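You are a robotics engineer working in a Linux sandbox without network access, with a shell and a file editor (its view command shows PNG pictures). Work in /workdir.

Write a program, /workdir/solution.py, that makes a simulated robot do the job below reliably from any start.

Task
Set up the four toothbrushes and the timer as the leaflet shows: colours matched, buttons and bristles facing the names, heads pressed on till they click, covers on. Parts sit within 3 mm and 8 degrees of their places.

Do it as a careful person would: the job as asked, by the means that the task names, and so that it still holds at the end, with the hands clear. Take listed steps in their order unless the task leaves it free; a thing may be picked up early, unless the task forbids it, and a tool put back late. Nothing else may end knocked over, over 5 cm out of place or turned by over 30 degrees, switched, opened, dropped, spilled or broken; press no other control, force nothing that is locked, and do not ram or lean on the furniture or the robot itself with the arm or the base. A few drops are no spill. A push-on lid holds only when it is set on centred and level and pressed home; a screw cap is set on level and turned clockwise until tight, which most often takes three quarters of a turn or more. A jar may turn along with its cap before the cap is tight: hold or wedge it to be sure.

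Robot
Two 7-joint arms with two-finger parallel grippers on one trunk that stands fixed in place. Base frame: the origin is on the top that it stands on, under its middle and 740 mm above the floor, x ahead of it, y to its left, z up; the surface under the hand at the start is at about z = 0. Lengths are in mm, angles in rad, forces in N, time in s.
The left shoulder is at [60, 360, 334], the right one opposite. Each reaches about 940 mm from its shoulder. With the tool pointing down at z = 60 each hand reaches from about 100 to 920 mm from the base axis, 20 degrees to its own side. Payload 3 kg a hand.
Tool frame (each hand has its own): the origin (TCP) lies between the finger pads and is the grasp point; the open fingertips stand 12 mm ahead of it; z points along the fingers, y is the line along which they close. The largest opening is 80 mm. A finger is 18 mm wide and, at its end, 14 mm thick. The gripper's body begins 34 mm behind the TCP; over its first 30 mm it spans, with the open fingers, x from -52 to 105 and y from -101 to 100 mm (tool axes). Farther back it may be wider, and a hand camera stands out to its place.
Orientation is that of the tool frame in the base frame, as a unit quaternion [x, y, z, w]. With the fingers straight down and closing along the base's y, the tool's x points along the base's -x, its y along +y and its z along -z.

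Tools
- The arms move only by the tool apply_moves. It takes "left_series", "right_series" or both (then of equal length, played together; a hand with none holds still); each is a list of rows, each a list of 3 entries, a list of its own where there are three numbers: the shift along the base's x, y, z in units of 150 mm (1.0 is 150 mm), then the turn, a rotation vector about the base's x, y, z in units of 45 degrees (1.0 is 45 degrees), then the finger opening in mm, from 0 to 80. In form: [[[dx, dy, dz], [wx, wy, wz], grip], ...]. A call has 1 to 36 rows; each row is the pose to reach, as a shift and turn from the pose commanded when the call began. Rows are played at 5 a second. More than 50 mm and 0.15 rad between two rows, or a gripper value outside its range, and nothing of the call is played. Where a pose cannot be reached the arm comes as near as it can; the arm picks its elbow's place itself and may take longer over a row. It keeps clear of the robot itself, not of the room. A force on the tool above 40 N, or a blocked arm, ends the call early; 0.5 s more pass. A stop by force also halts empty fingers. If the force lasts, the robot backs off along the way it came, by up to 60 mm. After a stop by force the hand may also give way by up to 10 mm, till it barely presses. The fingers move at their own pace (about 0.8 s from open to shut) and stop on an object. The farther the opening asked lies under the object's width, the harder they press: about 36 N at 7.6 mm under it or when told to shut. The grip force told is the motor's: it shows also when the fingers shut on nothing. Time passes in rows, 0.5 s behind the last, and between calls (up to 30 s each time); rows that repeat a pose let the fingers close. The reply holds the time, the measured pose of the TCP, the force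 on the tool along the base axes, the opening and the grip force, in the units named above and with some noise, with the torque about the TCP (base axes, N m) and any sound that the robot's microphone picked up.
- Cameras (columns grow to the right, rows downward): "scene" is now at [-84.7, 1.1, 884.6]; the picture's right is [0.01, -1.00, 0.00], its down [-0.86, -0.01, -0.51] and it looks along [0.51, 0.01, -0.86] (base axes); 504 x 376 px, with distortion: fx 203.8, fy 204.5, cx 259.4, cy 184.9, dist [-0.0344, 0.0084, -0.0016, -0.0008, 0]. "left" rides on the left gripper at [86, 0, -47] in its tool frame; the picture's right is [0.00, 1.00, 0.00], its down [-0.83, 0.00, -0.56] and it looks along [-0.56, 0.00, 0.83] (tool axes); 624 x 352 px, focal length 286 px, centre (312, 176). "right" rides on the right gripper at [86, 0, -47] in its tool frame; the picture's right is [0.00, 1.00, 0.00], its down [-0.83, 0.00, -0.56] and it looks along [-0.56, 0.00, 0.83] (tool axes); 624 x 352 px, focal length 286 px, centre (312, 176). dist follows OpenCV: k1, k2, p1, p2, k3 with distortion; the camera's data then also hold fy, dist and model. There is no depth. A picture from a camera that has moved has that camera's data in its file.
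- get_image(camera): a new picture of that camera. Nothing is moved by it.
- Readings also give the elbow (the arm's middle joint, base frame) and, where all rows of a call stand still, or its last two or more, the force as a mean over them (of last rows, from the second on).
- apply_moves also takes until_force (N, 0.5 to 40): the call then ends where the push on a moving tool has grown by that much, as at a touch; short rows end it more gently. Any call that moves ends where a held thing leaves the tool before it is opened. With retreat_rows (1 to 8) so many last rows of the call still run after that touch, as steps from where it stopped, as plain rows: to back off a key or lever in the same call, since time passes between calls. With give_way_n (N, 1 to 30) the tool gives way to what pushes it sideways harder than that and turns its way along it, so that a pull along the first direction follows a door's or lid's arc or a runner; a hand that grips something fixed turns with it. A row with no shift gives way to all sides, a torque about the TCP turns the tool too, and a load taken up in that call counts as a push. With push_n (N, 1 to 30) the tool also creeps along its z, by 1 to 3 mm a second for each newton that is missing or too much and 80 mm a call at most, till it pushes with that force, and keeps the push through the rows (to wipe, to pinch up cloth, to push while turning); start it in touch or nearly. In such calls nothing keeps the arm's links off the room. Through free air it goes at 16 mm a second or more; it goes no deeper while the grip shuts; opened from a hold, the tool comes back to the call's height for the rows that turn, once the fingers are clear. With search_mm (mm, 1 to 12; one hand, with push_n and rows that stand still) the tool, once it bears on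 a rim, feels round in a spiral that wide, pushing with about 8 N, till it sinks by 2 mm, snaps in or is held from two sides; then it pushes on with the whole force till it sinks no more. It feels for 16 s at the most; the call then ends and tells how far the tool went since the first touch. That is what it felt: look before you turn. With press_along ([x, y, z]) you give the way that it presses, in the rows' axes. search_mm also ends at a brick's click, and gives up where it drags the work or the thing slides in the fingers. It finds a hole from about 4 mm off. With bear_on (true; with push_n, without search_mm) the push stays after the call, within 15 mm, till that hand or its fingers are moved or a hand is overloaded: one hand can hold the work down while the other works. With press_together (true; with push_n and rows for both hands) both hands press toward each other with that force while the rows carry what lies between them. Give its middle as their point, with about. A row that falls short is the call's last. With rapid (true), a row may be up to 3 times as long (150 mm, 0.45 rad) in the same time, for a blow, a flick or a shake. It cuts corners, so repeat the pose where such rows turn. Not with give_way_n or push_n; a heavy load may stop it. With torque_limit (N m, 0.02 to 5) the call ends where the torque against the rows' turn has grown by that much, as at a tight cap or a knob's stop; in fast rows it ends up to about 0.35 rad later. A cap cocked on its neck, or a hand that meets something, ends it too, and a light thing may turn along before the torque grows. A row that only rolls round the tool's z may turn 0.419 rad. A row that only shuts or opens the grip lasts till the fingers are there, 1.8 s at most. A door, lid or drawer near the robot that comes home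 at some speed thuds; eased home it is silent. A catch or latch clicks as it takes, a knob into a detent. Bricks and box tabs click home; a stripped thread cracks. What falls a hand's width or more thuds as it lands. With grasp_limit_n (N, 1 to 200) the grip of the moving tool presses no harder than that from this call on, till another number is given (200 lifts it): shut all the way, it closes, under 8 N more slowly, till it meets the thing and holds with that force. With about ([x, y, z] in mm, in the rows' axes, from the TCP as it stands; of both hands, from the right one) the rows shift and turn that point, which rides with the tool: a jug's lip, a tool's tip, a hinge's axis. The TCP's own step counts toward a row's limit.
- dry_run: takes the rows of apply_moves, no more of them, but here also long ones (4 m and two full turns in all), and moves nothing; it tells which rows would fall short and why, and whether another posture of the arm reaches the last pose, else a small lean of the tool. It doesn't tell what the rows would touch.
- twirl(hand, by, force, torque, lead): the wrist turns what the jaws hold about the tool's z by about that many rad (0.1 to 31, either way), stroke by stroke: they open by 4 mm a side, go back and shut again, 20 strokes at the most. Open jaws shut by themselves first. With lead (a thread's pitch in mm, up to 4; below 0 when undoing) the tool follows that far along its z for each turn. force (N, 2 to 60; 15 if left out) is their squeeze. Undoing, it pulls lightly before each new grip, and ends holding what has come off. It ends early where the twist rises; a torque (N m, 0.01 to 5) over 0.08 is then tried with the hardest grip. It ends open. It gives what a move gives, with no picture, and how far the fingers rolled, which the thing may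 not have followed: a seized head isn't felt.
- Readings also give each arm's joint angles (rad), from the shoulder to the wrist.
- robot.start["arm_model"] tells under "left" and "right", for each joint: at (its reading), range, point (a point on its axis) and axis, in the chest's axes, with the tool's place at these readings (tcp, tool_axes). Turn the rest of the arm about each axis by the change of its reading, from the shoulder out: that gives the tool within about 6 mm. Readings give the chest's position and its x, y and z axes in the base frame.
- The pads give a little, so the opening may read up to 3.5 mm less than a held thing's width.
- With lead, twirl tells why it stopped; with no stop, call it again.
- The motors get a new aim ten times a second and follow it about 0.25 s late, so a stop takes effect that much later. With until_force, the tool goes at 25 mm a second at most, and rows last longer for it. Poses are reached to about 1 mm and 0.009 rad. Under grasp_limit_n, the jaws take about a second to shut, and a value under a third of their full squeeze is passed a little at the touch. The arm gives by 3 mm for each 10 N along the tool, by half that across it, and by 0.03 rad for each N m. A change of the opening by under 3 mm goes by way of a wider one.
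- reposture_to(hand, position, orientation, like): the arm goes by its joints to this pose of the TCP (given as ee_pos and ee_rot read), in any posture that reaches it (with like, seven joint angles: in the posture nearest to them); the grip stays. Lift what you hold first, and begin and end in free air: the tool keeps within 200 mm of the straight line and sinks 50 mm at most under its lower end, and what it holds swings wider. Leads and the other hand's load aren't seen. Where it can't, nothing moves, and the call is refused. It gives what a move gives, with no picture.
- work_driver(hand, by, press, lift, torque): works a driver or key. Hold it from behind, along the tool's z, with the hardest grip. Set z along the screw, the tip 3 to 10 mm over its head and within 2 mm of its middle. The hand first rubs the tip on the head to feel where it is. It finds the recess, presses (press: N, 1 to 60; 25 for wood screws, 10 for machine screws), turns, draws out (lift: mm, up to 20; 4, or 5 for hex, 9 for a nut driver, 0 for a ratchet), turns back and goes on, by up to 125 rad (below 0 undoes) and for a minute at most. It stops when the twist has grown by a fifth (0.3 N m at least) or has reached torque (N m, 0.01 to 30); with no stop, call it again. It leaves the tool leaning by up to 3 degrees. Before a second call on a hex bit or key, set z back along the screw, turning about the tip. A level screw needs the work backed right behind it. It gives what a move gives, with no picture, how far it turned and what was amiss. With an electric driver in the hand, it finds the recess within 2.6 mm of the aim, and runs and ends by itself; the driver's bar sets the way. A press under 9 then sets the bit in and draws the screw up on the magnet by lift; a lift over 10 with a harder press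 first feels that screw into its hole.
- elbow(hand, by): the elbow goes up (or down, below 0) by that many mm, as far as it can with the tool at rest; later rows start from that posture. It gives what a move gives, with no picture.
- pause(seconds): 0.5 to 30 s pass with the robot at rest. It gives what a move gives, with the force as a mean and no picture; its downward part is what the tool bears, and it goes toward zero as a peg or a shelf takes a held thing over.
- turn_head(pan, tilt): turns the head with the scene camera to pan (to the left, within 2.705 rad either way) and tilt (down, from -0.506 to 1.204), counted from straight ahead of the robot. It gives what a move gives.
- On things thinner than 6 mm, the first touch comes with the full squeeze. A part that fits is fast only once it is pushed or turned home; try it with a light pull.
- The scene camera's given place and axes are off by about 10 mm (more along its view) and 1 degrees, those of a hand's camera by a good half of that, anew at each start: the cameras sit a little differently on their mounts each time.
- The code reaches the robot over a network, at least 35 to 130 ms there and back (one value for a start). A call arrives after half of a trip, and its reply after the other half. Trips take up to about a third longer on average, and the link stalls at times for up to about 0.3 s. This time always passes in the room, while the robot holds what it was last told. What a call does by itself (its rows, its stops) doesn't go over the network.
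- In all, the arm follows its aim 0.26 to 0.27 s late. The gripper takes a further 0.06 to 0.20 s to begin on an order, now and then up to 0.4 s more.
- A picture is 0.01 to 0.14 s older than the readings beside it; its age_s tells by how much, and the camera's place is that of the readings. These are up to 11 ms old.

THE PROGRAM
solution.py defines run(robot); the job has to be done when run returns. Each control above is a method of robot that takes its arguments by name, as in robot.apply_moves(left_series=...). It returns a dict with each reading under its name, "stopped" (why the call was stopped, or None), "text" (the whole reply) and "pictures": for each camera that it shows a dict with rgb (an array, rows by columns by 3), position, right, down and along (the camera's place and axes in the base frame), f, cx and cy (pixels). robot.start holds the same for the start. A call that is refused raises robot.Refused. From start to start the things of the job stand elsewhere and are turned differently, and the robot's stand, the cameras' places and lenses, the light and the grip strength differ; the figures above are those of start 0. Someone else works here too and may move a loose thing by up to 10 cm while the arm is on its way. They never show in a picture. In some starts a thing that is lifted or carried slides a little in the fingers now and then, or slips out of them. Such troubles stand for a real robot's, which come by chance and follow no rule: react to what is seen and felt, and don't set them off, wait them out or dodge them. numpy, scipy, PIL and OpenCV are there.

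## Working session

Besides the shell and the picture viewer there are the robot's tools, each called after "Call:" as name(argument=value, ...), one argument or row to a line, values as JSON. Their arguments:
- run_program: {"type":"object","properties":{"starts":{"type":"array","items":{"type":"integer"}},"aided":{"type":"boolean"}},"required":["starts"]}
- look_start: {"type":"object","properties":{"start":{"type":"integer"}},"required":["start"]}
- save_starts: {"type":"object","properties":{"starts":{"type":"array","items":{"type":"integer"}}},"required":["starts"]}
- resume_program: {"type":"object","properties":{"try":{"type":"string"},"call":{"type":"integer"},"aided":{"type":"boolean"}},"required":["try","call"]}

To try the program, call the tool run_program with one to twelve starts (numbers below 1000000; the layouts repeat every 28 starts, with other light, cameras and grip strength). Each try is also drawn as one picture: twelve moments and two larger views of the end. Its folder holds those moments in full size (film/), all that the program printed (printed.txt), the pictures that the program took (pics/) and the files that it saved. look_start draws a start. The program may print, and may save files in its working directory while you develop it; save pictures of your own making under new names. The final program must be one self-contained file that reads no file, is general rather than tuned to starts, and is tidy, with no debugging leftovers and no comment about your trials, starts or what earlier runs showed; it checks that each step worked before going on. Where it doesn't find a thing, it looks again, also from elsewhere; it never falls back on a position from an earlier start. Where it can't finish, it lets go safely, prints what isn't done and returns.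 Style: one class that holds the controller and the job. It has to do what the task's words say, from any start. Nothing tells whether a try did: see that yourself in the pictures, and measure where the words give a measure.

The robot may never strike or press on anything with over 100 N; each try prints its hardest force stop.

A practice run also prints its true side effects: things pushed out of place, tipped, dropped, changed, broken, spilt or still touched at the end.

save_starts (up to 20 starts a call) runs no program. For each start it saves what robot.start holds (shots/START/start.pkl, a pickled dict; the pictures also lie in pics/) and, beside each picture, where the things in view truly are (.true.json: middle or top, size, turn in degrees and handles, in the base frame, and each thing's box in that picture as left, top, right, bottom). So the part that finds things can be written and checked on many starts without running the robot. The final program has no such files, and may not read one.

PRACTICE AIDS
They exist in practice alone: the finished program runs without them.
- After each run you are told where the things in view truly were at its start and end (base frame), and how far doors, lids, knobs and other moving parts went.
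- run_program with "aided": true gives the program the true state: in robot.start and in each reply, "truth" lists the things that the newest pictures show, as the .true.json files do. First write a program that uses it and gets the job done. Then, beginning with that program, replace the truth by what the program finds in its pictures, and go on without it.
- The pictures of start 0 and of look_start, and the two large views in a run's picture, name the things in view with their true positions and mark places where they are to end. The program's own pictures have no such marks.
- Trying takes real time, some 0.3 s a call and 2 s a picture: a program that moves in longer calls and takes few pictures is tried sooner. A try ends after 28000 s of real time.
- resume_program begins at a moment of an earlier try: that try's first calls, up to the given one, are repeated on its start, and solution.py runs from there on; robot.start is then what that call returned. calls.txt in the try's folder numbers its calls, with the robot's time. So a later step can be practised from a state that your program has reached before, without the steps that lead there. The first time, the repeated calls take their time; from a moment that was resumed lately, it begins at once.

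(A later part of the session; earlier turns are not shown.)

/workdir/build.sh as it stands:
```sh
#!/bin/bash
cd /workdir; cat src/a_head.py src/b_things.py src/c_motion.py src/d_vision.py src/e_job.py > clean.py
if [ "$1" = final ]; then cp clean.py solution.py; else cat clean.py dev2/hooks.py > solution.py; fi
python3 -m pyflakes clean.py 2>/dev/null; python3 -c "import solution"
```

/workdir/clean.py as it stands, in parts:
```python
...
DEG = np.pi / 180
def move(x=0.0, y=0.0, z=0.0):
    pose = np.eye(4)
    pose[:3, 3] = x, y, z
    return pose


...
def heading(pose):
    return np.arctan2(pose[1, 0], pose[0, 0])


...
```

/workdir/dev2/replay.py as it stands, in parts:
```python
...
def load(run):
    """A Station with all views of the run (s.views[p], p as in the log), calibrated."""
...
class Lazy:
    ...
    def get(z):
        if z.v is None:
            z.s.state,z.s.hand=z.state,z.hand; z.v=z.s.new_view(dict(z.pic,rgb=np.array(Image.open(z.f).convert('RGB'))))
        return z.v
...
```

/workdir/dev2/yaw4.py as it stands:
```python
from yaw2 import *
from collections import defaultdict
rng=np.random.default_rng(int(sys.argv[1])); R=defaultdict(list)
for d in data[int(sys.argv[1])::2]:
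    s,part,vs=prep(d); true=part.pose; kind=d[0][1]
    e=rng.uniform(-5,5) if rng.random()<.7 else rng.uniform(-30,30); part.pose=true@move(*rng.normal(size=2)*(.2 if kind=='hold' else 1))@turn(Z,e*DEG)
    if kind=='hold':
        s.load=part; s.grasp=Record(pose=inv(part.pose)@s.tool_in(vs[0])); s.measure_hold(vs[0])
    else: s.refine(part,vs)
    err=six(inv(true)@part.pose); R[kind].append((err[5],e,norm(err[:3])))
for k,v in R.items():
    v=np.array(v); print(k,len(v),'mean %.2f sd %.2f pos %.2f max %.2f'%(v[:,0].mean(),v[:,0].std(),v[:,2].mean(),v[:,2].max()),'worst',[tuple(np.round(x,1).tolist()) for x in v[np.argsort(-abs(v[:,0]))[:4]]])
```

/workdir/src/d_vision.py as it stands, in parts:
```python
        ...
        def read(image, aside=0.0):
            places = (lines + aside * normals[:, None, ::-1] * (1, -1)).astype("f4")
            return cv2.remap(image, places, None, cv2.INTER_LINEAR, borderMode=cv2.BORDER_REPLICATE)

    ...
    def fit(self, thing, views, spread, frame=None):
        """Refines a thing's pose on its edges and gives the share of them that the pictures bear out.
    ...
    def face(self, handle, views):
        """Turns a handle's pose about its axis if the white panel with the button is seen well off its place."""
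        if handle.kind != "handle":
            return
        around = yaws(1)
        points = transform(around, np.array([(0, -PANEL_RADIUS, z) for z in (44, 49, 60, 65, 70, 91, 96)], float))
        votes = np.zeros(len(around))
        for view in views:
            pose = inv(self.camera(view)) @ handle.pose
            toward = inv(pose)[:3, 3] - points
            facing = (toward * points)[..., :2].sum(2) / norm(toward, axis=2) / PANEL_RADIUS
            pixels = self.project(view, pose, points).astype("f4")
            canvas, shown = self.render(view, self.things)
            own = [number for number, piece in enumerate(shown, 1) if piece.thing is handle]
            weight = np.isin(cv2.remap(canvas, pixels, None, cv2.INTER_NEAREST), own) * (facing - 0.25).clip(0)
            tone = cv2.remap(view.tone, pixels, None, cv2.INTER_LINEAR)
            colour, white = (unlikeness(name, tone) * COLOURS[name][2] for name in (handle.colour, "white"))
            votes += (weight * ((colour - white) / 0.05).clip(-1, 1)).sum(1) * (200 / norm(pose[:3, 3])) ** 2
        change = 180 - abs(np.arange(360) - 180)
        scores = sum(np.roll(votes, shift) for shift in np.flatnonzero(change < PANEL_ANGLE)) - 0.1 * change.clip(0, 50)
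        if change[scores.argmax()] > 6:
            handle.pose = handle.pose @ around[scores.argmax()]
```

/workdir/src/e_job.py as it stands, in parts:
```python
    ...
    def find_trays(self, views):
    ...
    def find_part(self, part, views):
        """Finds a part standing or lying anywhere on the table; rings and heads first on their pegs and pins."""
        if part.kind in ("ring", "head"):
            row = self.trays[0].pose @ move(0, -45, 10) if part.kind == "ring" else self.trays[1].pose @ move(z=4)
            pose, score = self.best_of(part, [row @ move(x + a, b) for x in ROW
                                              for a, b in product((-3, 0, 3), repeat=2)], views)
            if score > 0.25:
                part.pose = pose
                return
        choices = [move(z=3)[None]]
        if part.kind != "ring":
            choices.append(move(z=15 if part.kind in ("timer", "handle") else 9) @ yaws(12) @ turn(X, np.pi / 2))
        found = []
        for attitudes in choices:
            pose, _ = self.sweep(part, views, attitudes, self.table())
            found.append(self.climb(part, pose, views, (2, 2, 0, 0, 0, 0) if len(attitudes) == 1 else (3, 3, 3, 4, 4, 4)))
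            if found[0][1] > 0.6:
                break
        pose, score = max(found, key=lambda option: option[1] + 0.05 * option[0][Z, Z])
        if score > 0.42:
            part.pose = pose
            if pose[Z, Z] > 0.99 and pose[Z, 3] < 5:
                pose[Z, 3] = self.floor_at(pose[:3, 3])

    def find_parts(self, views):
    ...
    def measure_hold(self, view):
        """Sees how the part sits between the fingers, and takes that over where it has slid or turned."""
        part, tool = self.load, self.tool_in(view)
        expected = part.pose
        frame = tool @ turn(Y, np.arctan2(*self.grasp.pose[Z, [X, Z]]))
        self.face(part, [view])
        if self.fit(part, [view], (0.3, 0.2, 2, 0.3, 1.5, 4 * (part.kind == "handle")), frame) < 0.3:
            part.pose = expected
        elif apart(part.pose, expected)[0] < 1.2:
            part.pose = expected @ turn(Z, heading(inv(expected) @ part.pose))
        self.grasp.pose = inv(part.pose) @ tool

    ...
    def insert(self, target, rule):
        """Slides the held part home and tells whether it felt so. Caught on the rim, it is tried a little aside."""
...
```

View /tmp/a.png

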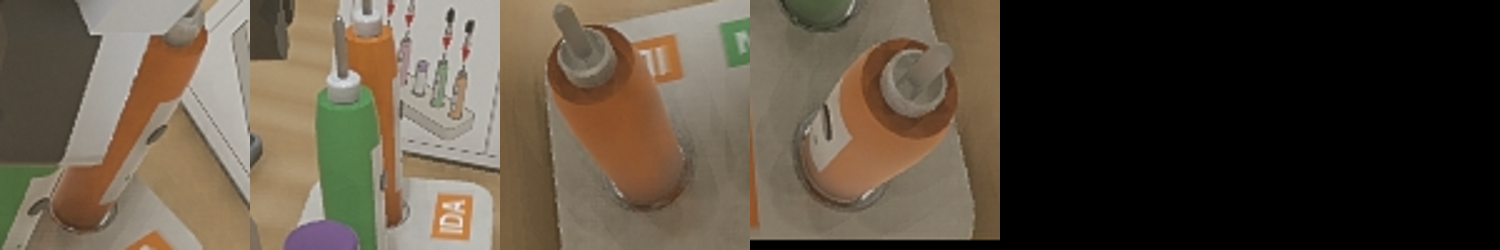

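```bash
cd /workdir; python3 - <<'E'
def sub(p,a,b):
    s=open(p).read(); assert s.count(a)==1,(p,a); open(p,'w').write(s.replace(a,b))
sub('src/e_job.py','''            part.pose = pose
            for _ in range(2 if part.kind == "handle" else 1):
                self.face(part, views)
                middle = part.pose @ move(z=rule.length / 2)
                support = self.fit(part, views, spread, middle if free else move(*middle[:3, 3]))
            found.append((support, part.pose))
''','''            part.pose, middle = pose, pose @ move(z=rule.length / 2)
            frame = middle if free else move(*middle[:3, 3])
            if part.kind == "handle":
                self.fit(part, views, spread[:5] + (0,), frame)
                self.face(part, views)
            found.append((self.fit(part, views, spread, frame), part.pose))
''')
sub('src/d_vision.py','''        if handle.kind != "handle":
            return
''','')
sub('src/e_job.py','''        self.face(part, [view])
        if self.fit''','''        if part.kind == "handle":
            self.face(part, [view])
        if self.fit''')
E
./build.sh; cd dev2; (python3 yaw4.py 0 > /tmp/o1 & python3 yaw4.py 1 > /tmp/o2; wait; cat /tmp/o1 /tmp/o2)
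cat > /tmp/t.py <<'E'
import sys; sys.path.insert(0,'/workdir/dev2')
from replay import *
for run in sys.argv[1:]:
    s=load(run); v=[x.get() for x in s.views[1:11]]; s.find_trays(v); s.parts=[p for p in s.parts if p.kind=='handle']; s.find_parts(v)
    T=[t for L in s.views[1:11] for t in L.truth or [] if t['name'].endswith('handle') and 'centre' in t]
    print(run,T[0]['yaw'],[round(heading(p.pose)/DEG,1) for p in s.parts],[round(min(norm(p.pose[:2,3]-t['centre'][:2]) for t in T),1) for p in s.parts])
E
(python3 /tmp/t.py 020_start0 020_start1 020_start3 020_start12 >/tmp/o1 & python3 /tmp/t.py 020_start14 020_start18 020_start19 020_start22 > /tmp/o2; wait; cat /tmp/o1 /tmp/o2 | sed 's/np.float64//g')
```

```text
pick 32 mean 4.49 sd 10.77 pos 0.34 max 0.71 worst [(30.6, 29.8, 0.2), (28.0, 28.1, 0.0), (23.1, 24.1, 0.1), (22.9, 22.9, 0.4)]
hold 38 mean 0.27 sd 0.48 pos 0.63 max 1.62 worst [(1.2, 3.7, 0.4), (1.0, 2.5, 1.2), (0.9, -4.9, 0.1), (0.9, -1.2, 0.2)]
put 23 mean 0.59 sd 2.00 pos 0.43 max 0.74 worst [(9.5, 10.1, 0.3), (1.4, 3.7, 0.4), (1.4, 2.0, 0.7), (-1.1, 3.3, 0.5)]
review 16 mean 0.17 sd 0.76 pos 0.43 max 0.67 worst [(1.6, 3.9, 0.4), (1.1, -1.8, 0.4), (-1.1, 2.3, 0.6), (-1.1, 16.5, 0.2)]
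pick 32 mean 2.30 sd 9.16 pos 0.38 max 0.78 worst [(28.1, 27.7, 0.5), (27.4, 27.8, 0.1), (21.7, 21.7, 0.2), (18.2, 17.8, 0.6)]
hold 37 mean 0.16 sd 0.42 pos 0.59 max 2.34 worst [(1.2, 7.8, 0.3), (1.0, 2.8, 0.4), (0.9, 0.4, 0.3), (0.7, -0.3, 0.2)]
put 24 mean -1.03 sd 3.36 pos 0.45 max 0.80 worst [(-15.5, -13.1, 0.5), (-6.9, -9.5, 0.3), (1.1, 3.5, 0.6), (-1.1, 3.2, 0.4)]
review 16 mean 0.22 sd 0.66 pos 0.39 max 0.72 worst [(1.4, 3.5, 0.4), (1.4, 0.6, 0.4), (1.1, 4.7, 0.3), (-0.7, -0.7, 0.4)]
020_start0 -89.0 [(-88.9), (-89.6), (-88.8), (-89.1)] [(0.7), (0.5), (0.7), (0.5)]
020_start1 -87.0 [(-88.0), (-89.4), (-88.0), (-88.9)] [(0.2), (0.2), (0.3), (0.2)]
020_start3 -91.0 [(-90.7), (-91.1), (-90.5), (-91.3)] [(0.3), (0.1), (0.3), (0.2)]
020_start12 -87.0 [(-86.7), (-86.9), (-86.2), (-86.5)] [(0.1), (0.3), (0.5), (0.3)]
020_start14 -84.0 [(-84.3), (-84.3), (-84.5), (-84.2)] [(0.2), (0.3), (0.3), (0.6)]
020_start18 -85.0 [(-84.5), (-85.3), (-84.4), (-84.8)] [(0.4), (0.5), (0.4), (0.2)]
020_start19 -89.0 [(-88.4), (-89.2), (-88.5), (-88.6)] [(0.3), (0.2), (0.3), (0.2)]
020_start22 -90.0 [(-89.2), (-90.5), (-89.1), (-89.2)] [(0.1), (0.3), (0.0), (0.1)]
```

Call:
run_program(
  starts=[30,60,89,119,148,177,206,235,42,57],
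  aided=true,
)

```text
start 30: the program ran to its end; ended at 1283 s after 949 calls; force stops 0; side effects: none; picture: runs/021_start30/film.png
truly, at the start (base frame, mm): stone toothbrush stand middle [221.0, -44.0, 15.0], turned 164.0 degrees; blue toothbrush handle middle [406.0, 214.0, 78.0], turned -95.0 degrees; bristle cover middle [258.0, -250.0, 15.0], turned 62.0 degrees; pink toothbrush handle middle [415.0, 326.0, 78.0], turned -95.0 degrees; green toothbrush handle middle [401.0, 159.0, 78.0], turned -95.0 degrees; bristle cover middle [427.0, -140.0, 15.0], turned 45.0 degrees; orange toothbrush handle middle [410.0, 270.0, 78.0], turned -95.0 degrees; bristle cover middle [410.0, -428.0, 19.0], turned 70.0 degrees; sand timer middle [492.0, -515.0, 47.0], turned 118.0 degrees; brush head middle [355.0, -301.0, 44.0], turned -90.0 degrees; brush head middle [355.0, -357.0, 44.0], turned -90.0 degrees; brush head middle [355.0, -413.0, 44.0], turned -90.0 degrees; brush head middle [355.0, -469.0, 44.0], turned -90.0 degrees; toothbrush leaflet middle [614.0, -28.0, 133.0], turned -88.0 degrees; brush head tray middle [355.0, -385.0, 10.0], turned -90.0 degrees; face cream jar lid middle [685.0, 415.0, 42.0], turned -100.0 degrees
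truly, at the end (base frame, mm): stone toothbrush stand middle [221.0, -44.0, 15.0], turned 164.0 degrees; blue toothbrush handle middle [326.0, -84.0, 82.0], turned 165.0 degrees; blue marker ring middle [325.0, -85.0, 130.0], turned 60.0 degrees; bristle cover middle [165.0, -35.0, 201.0], turned -16.0 degrees; pink toothbrush handle middle [272.0, -69.0, 82.0], turned 163.0 degrees; pink marker ring middle [272.0, -70.0, 130.0], turned -107.0 degrees; bristle cover middle [111.0, -19.0, 201.0], turned 164.0 degrees; green toothbrush handle middle [165.0, -38.0, 82.0], turned 164.0 degrees; green marker ring middle [165.0, -38.0, 130.0], turned -166.0 degrees; bristle cover middle [273.0, -66.0, 201.0], turned 164.0 degrees; orange toothbrush handle middle [110.0, -23.0, 82.0], turned 164.0 degrees; orange marker ring middle [110.0, -23.0, 130.0], turned -91.0 degrees; bristle cover middle [327.0, -81.0, 201.0], turned 164.0 degrees; sand timer middle [218.0, -54.0, 55.0], turned -153.0 degrees; brush head middle [326.0, -82.0, 174.0], turned 164.0 degrees; brush head middle [165.0, -37.0, 174.0], turned 164.0 degrees
truly, parts that move: baby oil bottle flip lid turns from 0 (shut) to 150 (open) degrees: -0 at the start, -0 to -0 on the way, -0 at the end
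Trouble: the handle is not where it was seen
Trouble: the hand did not get to its place
real 1591

start 60: the program ran to its end; ended at 1086 s after 873 calls; force stops 0; side effects: none; picture: runs/021_start60/film.png
truly, at the start (base frame, mm): stone toothbrush stand middle [208.0, -64.0, 15.0], turned 129.0 degrees; blue toothbrush handle middle [398.0, 207.0, 78.0], turned -96.0 degrees; blue marker ring middle [315.0, 272.0, 14.0], turned -96.0 degrees; bristle cover middle [393.0, -65.0, 15.0], turned -54.0 degrees; pink toothbrush handle middle [410.0, 318.0, 78.0], turned -96.0 degrees; pink marker ring middle [303.0, 161.0, 14.0], turned -96.0 degrees; bristle cover middle [431.0, -336.0, 19.0], turned 89.0 degrees; green toothbrush handle middle [393.0, 151.0, 78.0], turned -96.0 degrees; green marker ring middle [321.0, 328.0, 14.0], turned -96.0 degrees; orange toothbrush handle middle [404.0, 263.0, 78.0], turned -96.0 degrees; orange marker ring middle [309.0, 216.0, 14.0], turned -96.0 degrees; bristle cover middle [414.0, -423.0, 19.0], turned 155.0 degrees; sand timer middle [293.0, -606.0, 47.0], turned 18.0 degrees; brush head middle [351.0, -313.0, 44.0], turned -87.0 degrees; brush head middle [354.0, -369.0, 44.0], turned -87.0 degrees; brush head middle [357.0, -425.0, 44.0], turned -87.0 degrees
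truly, at the end (base frame, mm): stone toothbrush stand middle [208.0, -64.0, 15.0], turned 129.0 degrees; blue toothbrush handle middle [270.0, -157.0, 82.0], turned 128.0 degrees; blue marker ring middle [270.0, -157.0, 130.0], turned 23.0 degrees; bristle cover middle [238.0, -112.0, 201.0], turned -51.0 degrees; pink toothbrush handle middle [235.0, -113.0, 82.0], turned 129.0 degrees; pink marker ring middle [235.0, -113.0, 130.0], turned 69.0 degrees; bristle cover middle [273.0, -155.0, 201.0], turned 129.0 degrees; green toothbrush handle middle [165.0, -26.0, 82.0], turned 129.0 degrees; green marker ring middle [166.0, -25.0, 130.0], turned -157.0 degrees; bristle cover middle [134.0, 20.0, 201.0], turned -51.0 degrees; orange toothbrush handle middle [131.0, 18.0, 82.0], turned 129.0 degrees; orange marker ring middle [131.0, 18.0, 130.0], turned -127.0 degrees; bristle cover middle [168.0, -24.0, 201.0], turned 129.0 degrees; sand timer middle [201.0, -70.0, 55.0], turned 102.0 degrees; brush head middle [272.0, -156.0, 174.0], turned 129.0 degrees; brush head middle [132.0, 19.0, 174.0], turned 129.0 degrees
real 1332

start 89: the program ran to its end; ended at 1165 s after 896 calls; force stops 0; side effects: none; picture: runs/021_start89/film.png
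truly, at the start (base frame, mm): stone toothbrush stand middle [232.0, 42.0, 15.0], turned 44.0 degrees; blue toothbrush handle middle [348.0, 323.0, 78.0], turned -88.0 degrees; blue marker ring middle [256.0, 376.0, 14.0], turned -88.0 degrees; bristle cover middle [364.0, -445.0, 15.0], turned -128.0 degrees; pink toothbrush handle middle [345.0, 435.0, 78.0], turned -88.0 degrees; pink marker ring middle [259.0, 265.0, 14.0], turned -88.0 degrees; bristle cover middle [109.0, -137.0, 15.0], turned -172.0 degrees; green toothbrush handle middle [349.0, 267.0, 78.0], turned -88.0 degrees; bristle cover middle [266.0, -359.0, 19.0], turned -144.0 degrees; orange toothbrush handle middle [346.0, 379.0, 78.0], turned -88.0 degrees; orange marker ring middle [258.0, 320.0, 14.0], turned -88.0 degrees; bristle cover middle [181.0, -137.0, 15.0], turned -83.0 degrees; brush head middle [308.0, -200.0, 44.0], turned -90.0 degrees; brush head middle [309.0, -256.0, 44.0], turned -90.0 degrees; brush head middle [309.0, -312.0, 44.0], turned -90.0 degrees; brush head middle [309.0, -368.0, 44.0], turned -90.0 degrees
truly, at the end (base frame, mm): stone toothbrush stand middle [232.0, 42.0, 15.0], turned 44.0 degrees; blue toothbrush handle middle [144.0, -29.0, 82.0], turned 45.0 degrees; blue marker ring middle [145.0, -28.0, 130.0], turned 14.0 degrees; bristle cover middle [187.0, 7.0, 201.0], turned 45.0 degrees; pink toothbrush handle middle [185.0, 10.0, 82.0], turned 44.0 degrees; pink marker ring middle [185.0, 9.0, 130.0], turned -106.0 degrees; bristle cover middle [146.0, -32.0, 201.0], turned -136.0 degrees; green toothbrush handle middle [265.0, 89.0, 82.0], turned 45.0 degrees; green marker ring middle [265.0, 89.0, 130.0], turned 149.0 degrees; bristle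 cover middle [268.0, 87.0, 201.0], turned 45.0 degrees; orange toothbrush handle middle [305.0, 127.0, 82.0], turned 44.0 degrees; orange marker ring middle [305.0, 127.0, 130.0], turned -91.0 degrees; bristle cover middle [307.0, 124.0, 201.0], turned -135.0 degrees; sand timer middle [224.0, 49.0, 55.0], turned -146.0 degrees; brush head middle [146.0, -30.0, 174.0], turned 44.0 degrees; brush head middle [186.0, 8.0, 174.0], turned 44.0 degrees
real 1498

start 119: the program ran to its end; ended at 1019 s after 851 calls; force stops 0; side effects: none; picture: runs/021_start119/film.png
truly, at the start (base frame, mm): stone toothbrush stand middle [307.0, 0.0, 15.0], turned 137.0 degrees; blue toothbrush handle middle [409.0, 314.0, 78.0], turned -90.0 degrees; bristle cover middle [511.0, -268.0, 15.0], turned -22.0 degrees; pink toothbrush handle middle [410.0, 426.0, 78.0], turned -90.0 degrees; bristle cover middle [315.0, -457.0, 15.0], turned 106.0 degrees; green toothbrush handle middle [409.0, 258.0, 78.0], turned -90.0 degrees; bristle cover middle [212.0, -336.0, 15.0], turned 161.0 degrees; orange toothbrush handle middle [409.0, 370.0, 78.0], turned -90.0 degrees; bristle cover middle [414.0, -334.0, 19.0], turned -135.0 degrees; sand timer middle [211.0, -193.0, 47.0], turned -151.0 degrees; brush head middle [369.0, -204.0, 44.0], turned -94.0 degrees; brush head middle [365.0, -260.0, 44.0], turned -94.0 degrees; brush head middle [361.0, -316.0, 44.0], turned -94.0 degrees; brush head middle [357.0, -372.0, 44.0], turned -94.0 degrees; toothbrush leaflet middle [593.0, 137.0, 133.0], turned -87.0 degrees; handle tray middle [364.0, 342.0, 10.0], turned -90.0 degrees
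truly, at the end (base frame, mm): stone toothbrush stand middle [307.0, 0.0, 15.0], turned 137.0 degrees; blue toothbrush handle middle [383.0, -83.0, 82.0], turned 138.0 degrees; blue marker ring middle [383.0, -83.0, 130.0], turned -58.0 degrees; bristle cover middle [344.0, -43.0, 201.0], turned -42.0 degrees; pink toothbrush handle middle [342.0, -45.0, 82.0], turned 139.0 degrees; pink marker ring middle [342.0, -45.0, 130.0], turned 92.0 degrees; bristle cover middle [261.0, 34.0, 201.0], turned -43.0 degrees; green toothbrush handle middle [259.0, 31.0, 82.0], turned 138.0 degrees; green marker ring middle [259.0, 31.0, 130.0], turned -147.0 degrees; bristle cover middle [220.0, 70.0, 201.0], turned 137.0 degrees; orange toothbrush handle middle [217.0, 68.0, 82.0], turned 138.0 degrees; orange marker ring middle [218.0, 68.0, 130.0], turned -147.0 degrees; bristle cover middle [385.0, -81.0, 201.0], turned -43.0 degrees; sand timer middle [301.0, -8.0, 55.0], turned -134.0 degrees; brush head middle [219.0, 70.0, 174.0], turned 137.0 degrees; brush head middle [384.0, -81.0, 174.0], turned 137.0 degrees
real 1315

start 148: the program ran to its end; ended at 1187 s after 912 calls; force stops 0; side effects: none; picture: runs/021_start148/film.png
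truly, at the start (base frame, mm): stone toothbrush stand middle [221.0, -2.0, 15.0], turned -128.0 degrees; blue toothbrush handle middle [400.0, 307.0, 78.0], turned -90.0 degrees; bristle cover middle [430.0, -67.0, 15.0], turned -174.0 degrees; pink toothbrush handle middle [400.0, 419.0, 78.0], turned -90.0 degrees; bristle cover middle [503.0, -227.0, 15.0], turned 108.0 degrees; green toothbrush handle middle [400.0, 251.0, 78.0], turned -90.0 degrees; bristle cover middle [394.0, -449.0, 15.0], turned -123.0 degrees; orange toothbrush handle middle [400.0, 363.0, 78.0], turned -90.0 degrees; bristle cover middle [502.0, -302.0, 15.0], turned 109.0 degrees; sand timer middle [225.0, -250.0, 47.0], turned -89.0 degrees; brush head middle [355.0, -201.0, 44.0], turned -90.0 degrees; brush head middle [355.0, -257.0, 44.0], turned -90.0 degrees; brush head middle [355.0, -313.0, 44.0], turned -90.0 degrees; brush head middle [355.0, -369.0, 44.0], turned -90.0 degrees; handle tray middle [355.0, 335.0, 10.0], turned -90.0 degrees; toothbrush leaflet middle [619.0, 93.0, 133.0], turned -87.0 degrees
truly, at the end (base frame, mm): stone toothbrush stand middle [221.0, -2.0, 15.0], turned -128.0 degrees; blue toothbrush handle middle [297.0, 80.0, 82.0], turned -129.0 degrees; blue marker ring middle [297.0, 79.0, 130.0], turned 163.0 degrees; bristle cover middle [261.0, 38.0, 201.0], turned -127.0 degrees; pink toothbrush handle middle [263.0, 36.0, 82.0], turned -127.0 degrees; pink marker ring middle [263.0, 36.0, 130.0], turned -97.0 degrees; bristle cover middle [191.0, -51.0, 201.0], turned -128.0 degrees; green toothbrush handle middle [194.0, -53.0, 82.0], turned -128.0 degrees; green marker ring middle [194.0, -53.0, 130.0], turned -142.0 degrees; bristle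 cover middle [295.0, 82.0, 201.0], turned -128.0 degrees; orange toothbrush handle middle [160.0, -97.0, 82.0], turned -127.0 degrees; orange marker ring middle [160.0, -97.0, 130.0], turned -85.0 degrees; bristle cover middle [158.0, -95.0, 201.0], turned 52.0 degrees; sand timer middle [228.0, -8.0, 55.0], turned -66.0 degrees; brush head middle [295.0, 81.0, 174.0], turned -128.0 degrees; brush head middle [261.0, 37.0, 174.0], turned -128.0 degrees
truly, parts that move: baby oil bottle flip lid turns from 0 (shut) to 150 (open) degrees: -0 at the start, -0 to -0 on the way, -0 at the end
Trouble: the cover is not where it was seen
real 1455

start 177: the program ran to its end; ended at 1239 s after 1005 calls; force stops 0; side effects: none; picture: runs/021_start177/film.png
truly, at the start (base frame, mm): stone toothbrush stand middle [215.0, -96.0, 15.0], turned -158.0 degrees; blue toothbrush handle middle [404.0, 209.0, 78.0], turned -88.0 degrees; bristle cover middle [399.0, -456.0, 19.0], turned 113.0 degrees; pink toothbrush handle middle [399.0, 321.0, 78.0], turned -88.0 degrees; bristle cover middle [410.0, -159.0, 15.0], turned -105.0 degrees; green toothbrush handle middle [406.0, 153.0, 78.0], turned -88.0 degrees; bristle cover middle [352.0, -590.0, 15.0], turned 120.0 degrees; orange toothbrush handle middle [401.0, 265.0, 78.0], turned -88.0 degrees; bristle cover middle [412.0, -303.0, 19.0], turned -136.0 degrees; sand timer middle [217.0, -226.0, 47.0], turned 97.0 degrees; brush head middle [355.0, -301.0, 44.0], turned -90.0 degrees; brush head middle [355.0, -357.0, 44.0], turned -90.0 degrees; brush head middle [355.0, -413.0, 44.0], turned -90.0 degrees; brush head middle [355.0, -469.0, 44.0], turned -90.0 degrees; toothbrush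 leaflet middle [612.0, -44.0, 133.0], turned -91.0 degrees; brush head tray middle [355.0, -385.0, 10.0], turned -90.0 degrees
truly, at the end (base frame, mm): stone toothbrush stand middle [215.0, -96.0, 15.0], turned -158.0 degrees; blue toothbrush handle middle [322.0, -64.0, 82.0], turned -160.0 degrees; blue marker ring middle [322.0, -64.0, 130.0], turned 51.0 degrees; bristle cover middle [270.0, -82.0, 201.0], turned -158.0 degrees; pink toothbrush handle middle [271.0, -84.0, 82.0], turned -158.0 degrees; pink marker ring middle [271.0, -85.0, 130.0], turned -98.0 degrees; bristle cover middle [114.0, -144.0, 201.0], turned 22.0 degrees; green toothbrush handle middle [166.0, -125.0, 82.0], turned -158.0 degrees; green marker ring middle [167.0, -125.0, 130.0], turned -38.0 degrees; bristle cover middle [322.0, -61.0, 201.0], turned -159.0 degrees; orange toothbrush handle middle [115.0, -147.0, 82.0], turned -158.0 degrees; orange marker ring middle [114.0, -146.0, 130.0], turned -23.0 degrees; bristle cover middle [165.0, -123.0, 201.0], turned 22.0 degrees; sand timer middle [218.0, -104.0, 55.0], turned 104.0 degrees; brush head middle [270.0, -83.0, 174.0], turned -158.0 degrees; brush head middle [165.0, -123.0, 174.0], turned -158.0 degrees
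truly, parts that move: baby oil bottle flip lid turns from 0 (shut) to 150 (open) degrees: -0 at the start, -0 to -0 on the way, -0 at the end
Trouble: the handle was not found
real 1579

start 206: the program ran to its end; ended at 1006 s after 830 calls; force stops 0; side effects: none; picture: runs/021_start206/film.png
truly, at the start (base frame, mm): stone toothbrush stand middle [238.0, -55.0, 15.0], turned 17.0 degrees; blue toothbrush handle middle [395.0, 204.0, 78.0], turned -92.0 degrees; bristle cover middle [422.0, -134.0, 15.0], turned -163.0 degrees; pink toothbrush handle middle [398.0, 316.0, 78.0], turned -92.0 degrees; bristle cover middle [217.0, -330.0, 15.0], turned 137.0 degrees; green toothbrush handle middle [393.0, 148.0, 78.0], turned -92.0 degrees; bristle cover middle [244.0, -192.0, 15.0], turned -171.0 degrees; orange toothbrush handle middle [396.0, 260.0, 78.0], turned -92.0 degrees; bristle cover middle [481.0, -341.0, 15.0], turned 25.0 degrees; sand timer middle [491.0, -402.0, 47.0], turned -85.0 degrees; brush head middle [355.0, -301.0, 44.0], turned -90.0 degrees; brush head middle [355.0, -357.0, 44.0], turned -90.0 degrees; brush head middle [355.0, -413.0, 44.0], turned -90.0 degrees; brush head middle [355.0, -469.0, 44.0], turned -90.0 degrees; toothbrush leaflet middle [573.0, -57.0, 133.0], turned -90.0 degrees; handle tray middle [350.0, 233.0, 10.0], turned -92.0 degrees
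truly, at the end (base frame, mm): stone toothbrush stand middle [238.0, -55.0, 15.0], turned 17.0 degrees; blue toothbrush handle middle [128.0, -77.0, 82.0], turned 17.0 degrees; blue marker ring middle [128.0, -77.0, 130.0], turned -103.0 degrees; bristle cover middle [128.0, -80.0, 201.0], turned -164.0 degrees; pink toothbrush handle middle [182.0, -62.0, 82.0], turned 16.0 degrees; pink marker ring middle [182.0, -62.0, 130.0], turned -164.0 degrees; bristle cover middle [344.0, -16.0, 201.0], turned -163.0 degrees; green toothbrush handle middle [289.0, -30.0, 82.0], turned 17.0 degrees; green marker ring middle [290.0, -29.0, 130.0], turned -103.0 degrees; bristle cover middle [290.0, -32.0, 201.0], turned -163.0 degrees; orange toothbrush handle middle [343.0, -13.0, 82.0], turned 16.0 degrees; orange marker ring middle [342.0, -13.0, 130.0], turned -105.0 degrees; bristle cover middle [183.0, -64.0, 201.0], turned 17.0 degrees; sand timer middle [235.0, -46.0, 55.0], turned -23.0 degrees; brush head middle [290.0, -31.0, 174.0], turned 17.0 degrees; brush head middle [343.0, -15.0, 174.0], turned 17.0 degrees
truly, parts that move: baby oil bottle flip lid turns from 0 (shut) to 150 (open) degrees: -0 at the start, -0 to -0 on the way, -0 at the end
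real 1318

start 235: the program ran to its end; ended at 1253 s after 976 calls; force stops 0; side effects: none; picture: runs/021_start235/film.png
truly, at the start (base frame, mm): stone toothbrush stand middle [255.0, 134.0, 15.0], turned 180.0 degrees; blue toothbrush handle middle [412.0, 307.0, 78.0], turned -87.0 degrees; bristle cover middle [215.0, -72.0, 15.0], turned -130.0 degrees; pink toothbrush handle middle [406.0, 419.0, 78.0], turned -87.0 degrees; bristle cover middle [217.0, -347.0, 15.0], turned -25.0 degrees; green toothbrush handle middle [415.0, 252.0, 78.0], turned -87.0 degrees; bristle cover middle [401.0, -256.0, 19.0], turned -46.0 degrees; orange toothbrush handle middle [409.0, 363.0, 78.0], turned -87.0 degrees; bristle cover middle [223.0, -207.0, 15.0], turned -40.0 degrees; sand timer middle [274.0, -184.0, 51.0], turned 114.0 degrees; brush head middle [355.0, -201.0, 44.0], turned -90.0 degrees; brush head middle [355.0, -257.0, 44.0], turned -90.0 degrees; brush head middle [355.0, -313.0, 44.0], turned -90.0 degrees; brush head middle [355.0, -369.0, 44.0], turned -90.0 degrees; toothbrush leaflet middle [612.0, -20.0, 133.0], turned -96.0 degrees; face cream jar lid middle [685.0, 515.0, 42.0], turned -100.0 degrees
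truly, at the end (base frame, mm): stone toothbrush stand middle [255.0, 134.0, 15.0], turned 180.0 degrees; blue toothbrush handle middle [367.0, 124.0, 82.0], turned 179.0 degrees; blue marker ring middle [367.0, 125.0, 130.0], turned -134.0 degrees; bristle cover middle [311.0, 127.0, 201.0], turned 180.0 degrees; pink toothbrush handle middle [311.0, 124.0, 82.0], turned -180.0 degrees; pink marker ring middle [311.0, 124.0, 130.0], turned -90.0 degrees; bristle cover middle [199.0, 128.0, 201.0], turned 0.0 degrees; green toothbrush handle middle [199.0, 125.0, 82.0], turned -179.0 degrees; green marker ring middle [199.0, 125.0, 130.0], turned 164.0 degrees; bristle cover middle [368.0, 128.0, 201.0], turned 0.0 degrees; orange toothbrush handle middle [143.0, 124.0, 82.0], turned -180.0 degrees; orange marker ring middle [143.0, 125.0, 130.0], turned -169.0 degrees; bristle cover middle [142.0, 128.0, 201.0], turned 180.0 degrees; sand timer middle [255.0, 124.0, 55.0], turned -53.0 degrees; brush head middle [367.0, 126.0, 174.0], turned 180.0 degrees; brush head middle [311.0, 126.0, 174.0], turned 180.0 degrees
Trouble: a part slipped out of the fingers
Trouble: the cover is not where it was seen
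real 1465

start 42: the program ran to its end; ended at 1085 s after 908 calls; force stops 0; side effects: none; picture: runs/021_start42/film.png
truly, at the start (base frame, mm): stone toothbrush stand middle [271.0, 32.0, 15.0], turned -167.0 degrees; blue toothbrush handle middle [409.0, 270.0, 78.0], turned -84.0 degrees; blue marker ring middle [314.0, 317.0, 14.0], turned -85.0 degrees; pink toothbrush handle middle [398.0, 381.0, 78.0], turned -84.0 degrees; bristle cover middle [494.0, -332.0, 15.0], turned -78.0 degrees; green toothbrush handle middle [414.0, 214.0, 78.0], turned -84.0 degrees; green marker ring middle [309.0, 373.0, 14.0], turned -85.0 degrees; bristle cover middle [197.0, -374.0, 15.0], turned -18.0 degrees; orange toothbrush handle middle [404.0, 325.0, 78.0], turned -84.0 degrees; bristle cover middle [330.0, -185.0, 15.0], turned 111.0 degrees; sand timer middle [318.0, -253.0, 51.0], turned -90.0 degrees; brush head middle [355.0, -251.0, 44.0], turned -90.0 degrees; brush head middle [355.0, -307.0, 44.0], turned -90.0 degrees; brush head middle [355.0, -363.0, 44.0], turned -90.0 degrees; brush head middle [355.0, -419.0, 44.0], turned -90.0 degrees; toothbrush leaflet middle [609.0, -11.0, 133.0], turned -89.0 degrees
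truly, at the end (base frame, mm): stone toothbrush stand middle [271.0, 32.0, 15.0], turned -167.0 degrees; blue toothbrush handle middle [382.0, 49.0, 82.0], turned -166.0 degrees; blue marker ring middle [382.0, 50.0, 130.0], turned -46.0 degrees; bristle cover middle [164.0, -1.0, 201.0], turned -167.0 degrees; pink toothbrush handle middle [328.0, 36.0, 82.0], turned -166.0 degrees; pink marker ring middle [328.0, 35.0, 130.0], turned -91.0 degrees; bristle cover middle [381.0, 52.0, 201.0], turned 13.0 degrees; green toothbrush handle middle [219.0, 9.0, 82.0], turned -167.0 degrees; green marker ring middle [219.0, 10.0, 130.0], turned -168.0 degrees; bristle cover middle [218.0, 12.0, 201.0], turned 13.0 degrees; orange toothbrush handle middle [165.0, -4.0, 82.0], turned -168.0 degrees; orange marker ring middle [164.0, -3.0, 130.0], turned -166.0 degrees; bristle cover middle [327.0, 40.0, 201.0], turned -166.0 degrees; sand timer middle [274.0, 22.0, 55.0], turned -77.0 degrees; brush head middle [382.0, 51.0, 174.0], turned -167.0 degrees; brush head middle [219.0, 11.0, 174.0], turned -167.0 degrees
real 1392

start 57: the program ran to its end; ended at 1289 s after 982 calls; force stops 0; side effects: none; picture: runs/021_start57/film.png
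truly, at the start (base frame, mm): stone toothbrush stand middle [232.0, -63.0, 15.0], turned -53.0 degrees; blue toothbrush handle middle [359.0, 209.0, 78.0], turned -87.0 degrees; bristle cover middle [279.0, -473.0, 19.0], turned 179.0 degrees; pink toothbrush handle middle [353.0, 321.0, 78.0], turned -87.0 degrees; bristle cover middle [393.0, -330.0, 19.0], turned -59.0 degrees; green toothbrush handle middle [362.0, 153.0, 78.0], turned -87.0 degrees; orange toothbrush handle middle [356.0, 265.0, 78.0], turned -87.0 degrees; bristle cover middle [190.0, -281.0, 15.0], turned 67.0 degrees; sand timer middle [262.0, -324.0, 21.0], turned -116.0 degrees; brush head middle [321.0, -311.0, 44.0], turned -90.0 degrees; brush head middle [321.0, -367.0, 44.0], turned -90.0 degrees; brush head middle [322.0, -423.0, 44.0], turned -90.0 degrees; brush head middle [322.0, -479.0, 44.0], turned -90.0 degrees; baby oil bottle flip lid middle [625.0, 495.0, 147.0], turned to -0.0 degrees (shut 0.0, open 150.0); toothbrush leaflet middle [541.0, -107.0, 133.0], turned -92.0 degrees; face cream jar lid middle [635.0, 415.0, 42.0], turned -100.0 degrees
truly, at the end (base frame, mm): stone toothbrush stand middle [232.0, -63.0, 15.0], turned -53.0 degrees; blue toothbrush handle middle [173.0, 32.0, 82.0], turned -54.0 degrees; blue marker ring middle [173.0, 32.0, 130.0], turned -114.0 degrees; bristle cover middle [204.0, -13.0, 201.0], turned 127.0 degrees; pink toothbrush handle middle [206.0, -12.0, 82.0], turned -52.0 degrees; pink marker ring middle [207.0, -11.0, 130.0], turned -82.0 degrees; bristle cover middle [171.0, 30.0, 201.0], turned -53.0 degrees; green toothbrush handle middle [274.0, -101.0, 82.0], turned -51.0 degrees; green marker ring middle [273.0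, -101.0, 130.0], turned 7.0 degrees; bristle cover middle [305.0, -148.0, 201.0], turned 127.0 degrees; orange toothbrush handle middle [307.0, -146.0, 82.0], turned -53.0 degrees; orange marker ring middle [307.0, -146.0, 130.0], turned 37.0 degrees; bristle cover middle [271.0, -103.0, 201.0], turned 127.0 degrees; sand timer middle [240.0, -57.0, 55.0], turned 138.0 degrees; brush head middle [205.0, -13.0, 174.0], turned -53.0 degrees; brush head middle [272.0, -103.0, 174.0], turned -53.0 degrees
truly, parts that move: baby oil bottle flip lid turns from 0 (shut) to 150 (open) degrees: -0 at the start, -0 to -0 on the way, -0 at the end
Trouble: the head is not where it was seen
Trouble: the head is not where it was seen
real 1543
```

```bash
cd /workdir; ls runs/021_start30 | tr '\n' ' '; for r in 30 177 235 57 148; do echo "== $r"; grep -B4 -A7 '^!!' runs/021_start$r/log.txt | grep -v 'posture off' | sed 's/apply_moves stopped stopped in row/row/; s/the force on the tool changed by as much as was asked; the *//; s/ heard None//; s/np.float64//; s/-\?0\.0\b/0/g' | cut -c1-150; done
```

```text
calls.txt film film.png log.txt pics printed.txt rec.pkl solution.py == 30
  #153 p32 refine handle:blue True sup 0.64 [326.6 -84.5 8.0 0 0 164.7] moved 0.8 TRUE d[-0.4  0.5 -0. ] yaw 165.0
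STEP handle pink #153 t=236
  plan ('left', None, (19.9), '[-8.7 -2.3 119.0 63.5 8.4 -153.3]') handle 24.3s
  #160 p33 refine handle:pink False sup 0.21 [669.6 506.8 0 0 0 42.2] moved 6.4 TRUE d[254.6 180.8  -4. ] yaw -95.0
!! advance the handle is not where it was seen
  find handle:pink [416.1 324.8 4.0 0 0 0] 0.60
  #198 p43 refine handle:pink True sup 0.74 [415.3 325.9 4.0 0 0 -94.7] moved 1.4 TRUE d[ 0.3 -0.1  0. ] yaw -95.0
STEP handle pink #198 t=326
  plan ('left', 'pink', (5.9), '[0 0 119.0 -5.9 14.2 44.7]') handle 3.1s
  #206 p44 refine handle:pink True sup 0.78 [415.3 326.0 4.0 0 0 -94.6] moved 0.1 TRUE d[ 0.3 -0.   0. ] yaw -95.0
  #209 p45 refine handle:pink True sup 0.74 [415.4 326.1 4.0 0 0 -94.5] moved 0.1 TRUE d[0.4 0.1 0. ] yaw -95.0
  #221 p47 hold sup 0.60 fit [0.7 -1.0 0.2 -0.3 -0.3 0.1] used 0 0.1 open 22.9 TRUE d[ 0.1 -1.5  0.1] yaw 164.0 tilt 1
--
  plan ('right', 'pink', (3.2), '[0 0 24.0 0 0 90]') cover 0.9s
  #757 p141 refine cover:aqua True sup 0.64 [426.6 -140 0 0 0 45.1] moved 0 TRUE d[-0.4 -0.   0. ] yaw 45.0
  #760 p142 refine cover:aqua True sup 0.65 [426.5 -139.9 0 0 0 45.4] moved 0.2 TRUE d[-0.5  0.1  0. ] yaw 45.0
  #762 row 1 (right hand): the arm was blocked (forearm on something outside); the com z [430.3, -136.6, 58.8] F [-0.2, 0.6, -0.1] open 27.6
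!! advance the hand did not get to its place
STEP cover pink #798 t=1094
  plan ('right', 'pink', (4.7), '[0 0 24.0 11.8 -11.8 89.4]') cover 1.5s
  #806 p153 refine cover:aqua True sup 0.71 [426.2 -139.7 0 0 0 44.6] moved 0.3 TRUE d[-0.8  0.3  0. ] yaw 45.0
  #810 p154 refine cover:aqua True sup 0.66 [426.2 -139.6 0 0 0 44.7] moved 0.1 TRUE d[-0.8  0.4  0. ] yaw 45.0
  #824 p156 hold sup 0.60 fit [0 -0.1 0.4 -1.0 0.1 0] used 0 0 open 16.5 TRUE d[-0.7 -0.7 -1.1] yaw 164.0
  aim sup 0.72 moved [-0.  -0.1] [272.8 -66.4 186.0 0 0 163.9]
  #827 p157 hold sup 0.59 fit [0.1 -0.2 0.4 -1.1 0 0] used 0 0 open 16.5 TRUE d[-0.5 -1.2 -0.9] yaw 163.0
== 177
  #160 row 16 (left hand): z [323.1, -62.8, 126.3] F [-0.7, 1.1, 0.8] open 23.0
  insert True calls 6 click False err [-0.3 -0.1 -0.1 0 0 -0.3]
  #167 p35 refine handle:blue True sup 0.67 [322.4 -63.8 8.0 0 0 -159.0] moved 0.8 TRUE d[-0.6  0.2  0. ] yaw -159.0
STEP handle pink #167 t=243
!! advance the handle was not found
  find handle:pink [401.1 319.5 4.0 0 0 0] 0.49
  #205 p45 refine handle:pink True sup 0.75 [398.9 321.1 4.0 0 0 -87.6] moved 2.8 TRUE d[-0.1  0.1  0. ] yaw -88.0
STEP handle pink #205 t=307
  plan ('left', 'pink', (5.8), '[0 0 119.0 -11.8 11.8 89.4]') handle 3.5s
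  #213 p46 refine handle:pink True sup 0.69 [398.9 321.3 4.0 0 0 -87.8] moved 0.2 TRUE d[-0.1  0.3  0. ] yaw -88.0
  #217 p47 refine handle:pink True sup 0.70 [398.8 321.0 4.0 0 0 -87.6] moved 0.3 TRUE d[-0.2 -0.   0. ] yaw -88.0
  #237 p49 hold sup 0.66 fit [0.1 -0.3 0.3 -0.2 -0.2 0] used 0 0 open 23.2 TRUE d[-0.7  0.1  0.1] yaw -158.0
== 235
STEP handle blue #117 t=200
  plan ('left', 'blue', (5.0), '[0 0 119.0 -17.6 7.3 134.1]') handle 3.6s
  #122 p26 refine handle:blue True sup 0.73 [411.7 307.4 4.0 0 0 -86.0] moved 0.2 TRUE d[-0.3  0.4  0. ] yaw -87.0
  #128 p27 refine handle:blue True sup 0.68 [411.5 307.3 4.0 0 0 -86.7] moved 0.1 TRUE d[-0.5  0.3  0. ] yaw -87.0
!! advance a part slipped out of the fingers
  find handle:blue [410.7 305.7 4.0 0 0 0] 0.61
  #172 p38 refine handle:blue True sup 0.68 [411.5 306.8 4.0 0 0 -85.1] moved 1.3 TRUE d[ 0.5 -0.2  0. ] yaw -86.0
STEP handle blue #172 t=282
  plan ('left', 'blue', (5.4), '[0 0 119.0 -15.7 9.1 119.2]') handle 2.0s
  #180 p39 refine handle:blue True sup 0.72 [411.2 306.6 4.0 0 0 -84.7] moved 0.3 TRUE d[ 0.2 -0.4  0. ] yaw -86.0
  #184 p40 refine handle:blue True sup 0.71 [411.1 306.8 4.0 0 0 -85.6] moved 0.2 TRUE d[ 0.1 -0.2  0. ] yaw -86.0
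  #200 p42 hold sup 0.44 fit [0.1 0 0.1 -0.2 0.2 0.7] used 0 0.7 open 23.4 TRUE d[ 0.5  0.8 -0.5] yaw -180
--
STEP cover green #790 t=1006
  plan ('left', 'green', (5.9), '[0 0 24.0 -11.8 11.8 89.4]') cover 1.0s
  #795 p141 refine cover:aqua True sup 0.63 [222.8 -207.2 0 0 0 -40.2] moved 0.1 TRUE d[-0.2 -0.2  0. ] yaw -40
  #798 p142 refine cover:aqua False sup 0.25 [222.8 -207.2 0 0 0 -40.2] moved 0 TRUE d[59.8 65.8  0. ] yaw -37.0
!! advance the cover is not where it was seen
  find cover:aqua [163.1 -273.4 0 0 0 0] 0.67
  #837 p152 refine cover:aqua True sup 0.68 [162.2 -272.9 0 0 0 -37.4] moved 1.0 TRUE d[-0.8  0.1  0. ] yaw -37.0
STEP cover green #837 t=1084
  plan ('right', 'green', (12.1), '[0 0 24.0 0 45.0 0]') cover 0.5s
  #843 p153 refine cover:aqua True sup 0.67 [217.2 -346.9 0 0 0 -25.0] moved 0.3 TRUE d[0.2 0.1 0. ] yaw -25.0
  #847 p154 refine cover:aqua True sup 0.78 [217.1 -347.0 0 0 0 -25.4] moved 0.1 TRUE d[0.1 0.  0. ] yaw -25.0
  #862 p156 hold sup 0.50 fit [0.4 0 0.8 0 -0.7 0] used 0 0 open 19.5 TRUE d[-0.4 -0.6  0. ] yaw 0
== 57
  #589 p109 refine head:white True sup 0.53 [173.2 32.7 134.0 0 0 -55.6] moved 1.0 TRUE d[-149.4  342.6  130. ] yaw -90
STEP head pink #589 t=781
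  plan ('right', 'pink', (3.9), '[0 0 70 -11.8 -11.8 -89.4]') head 2.0s
  #595 p110 refine head:white False sup 0.28 [323.5 -423.0 4.0 0 0 -90.5] moved 0.5 TRUE d[-0.5  0.  -0. ] yaw -90
!! advance the head is not where it was seen
  find head:white [324.2 -422.6 4.0 0 0 -89.5] 0.49
  #630 p120 refine head:white True sup 0.35 [324.0 -423.3 4.0 0 0 -90.3] moved 0.7 TRUE d[-0.  -0.3 -0. ] yaw -90
STEP head pink #630 t=850
  plan ('right', 'pink', (4.4), '[0 0 70 -11.8 11.8 89.4]') head 1.8s
  #638 p121 refine head:white False sup 0.30 [324.1 -422.9 4.0 0 0 -89.9] moved 0.4 TRUE d[ 0.1  0.1 -0. ] yaw -90
!! advance the head is not where it was seen
  find head:white [324.4 -423.1 4.0 0 0 -89.9] 0.49
  #673 p131 refine head:white True sup 0.40 [323.9 -423.2 4.0 0 0 -87.8] moved 0.6 TRUE d[-0.1 -0.3  0. ] yaw -90
  find head:white [321.3 -314.1 4.0 0 0 -89.9] 0.36
  #673 p131 refine head:white True sup 0.38 [323.0 -311.0 4.0 0 0 -90.5] moved 3.5 TRUE d[ 0. -0. -0.] yaw -90
STEP head pink #673 t=926
  plan ('left', 'pink', (4.6), '[0 0 70 0 0 -90]') head 2.3s
  #679 p132 refine head:white True sup 0.52 [323.4 -311.0 4.0 0 0 -90.4] moved 0.4 TRUE d[ 0.4 -0.  -0. ] yaw -90
== 148
STEP cover blue #664 t=862
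  plan ('right', 'blue', (3.0), '[0 0 24.0 0 0 0]') cover 2.2s
  #673 p114 refine cover:aqua True sup 0.63 [501.7 -302.5 0 0 0 -71.2] moved 0.3 TRUE d[-0.3 -0.5  0. ] yaw 109.0
  #677 p115 refine cover:aqua False sup 0.26 [501.7 -302.5 0 0 0 -71.1] moved 0 TRUE d[-72.3   4.5   0. ] yaw 109.0
!! advance the cover is not where it was seen
  find cover:aqua [573.2 -307.8 0 0 0 0] 0.74
  #712 p125 refine cover:aqua True sup 0.69 [574.6 -306.9 0 0 0 -72.9] moved 1.7 TRUE d[0.6 0.1 0. ] yaw 109.0
STEP cover blue #712 t=942
  plan ('right', 'blue', (3.1), '[0 0 24.0 0 0 0]') cover 1.3s
  #720 p126 refine cover:aqua True sup 0.59 [394.5 -449.4 0 0 0 57.3] moved 0.8 TRUE d[ 0.5 -0.4  0. ] yaw -123.0
  #724 p127 refine cover:aqua True sup 0.57 [394.7 -449.2 0 0 0 58.0] moved 0.3 TRUE d[ 0.7 -0.2  0. ] yaw -123.0
  #738 p129 hold sup 0.60 fit [-0.7 0 1.1 0 0.9 0] used 1.3 0.9 open 19.8 TRUE d[-0.  -0.6  1.2] yaw -127.0
```

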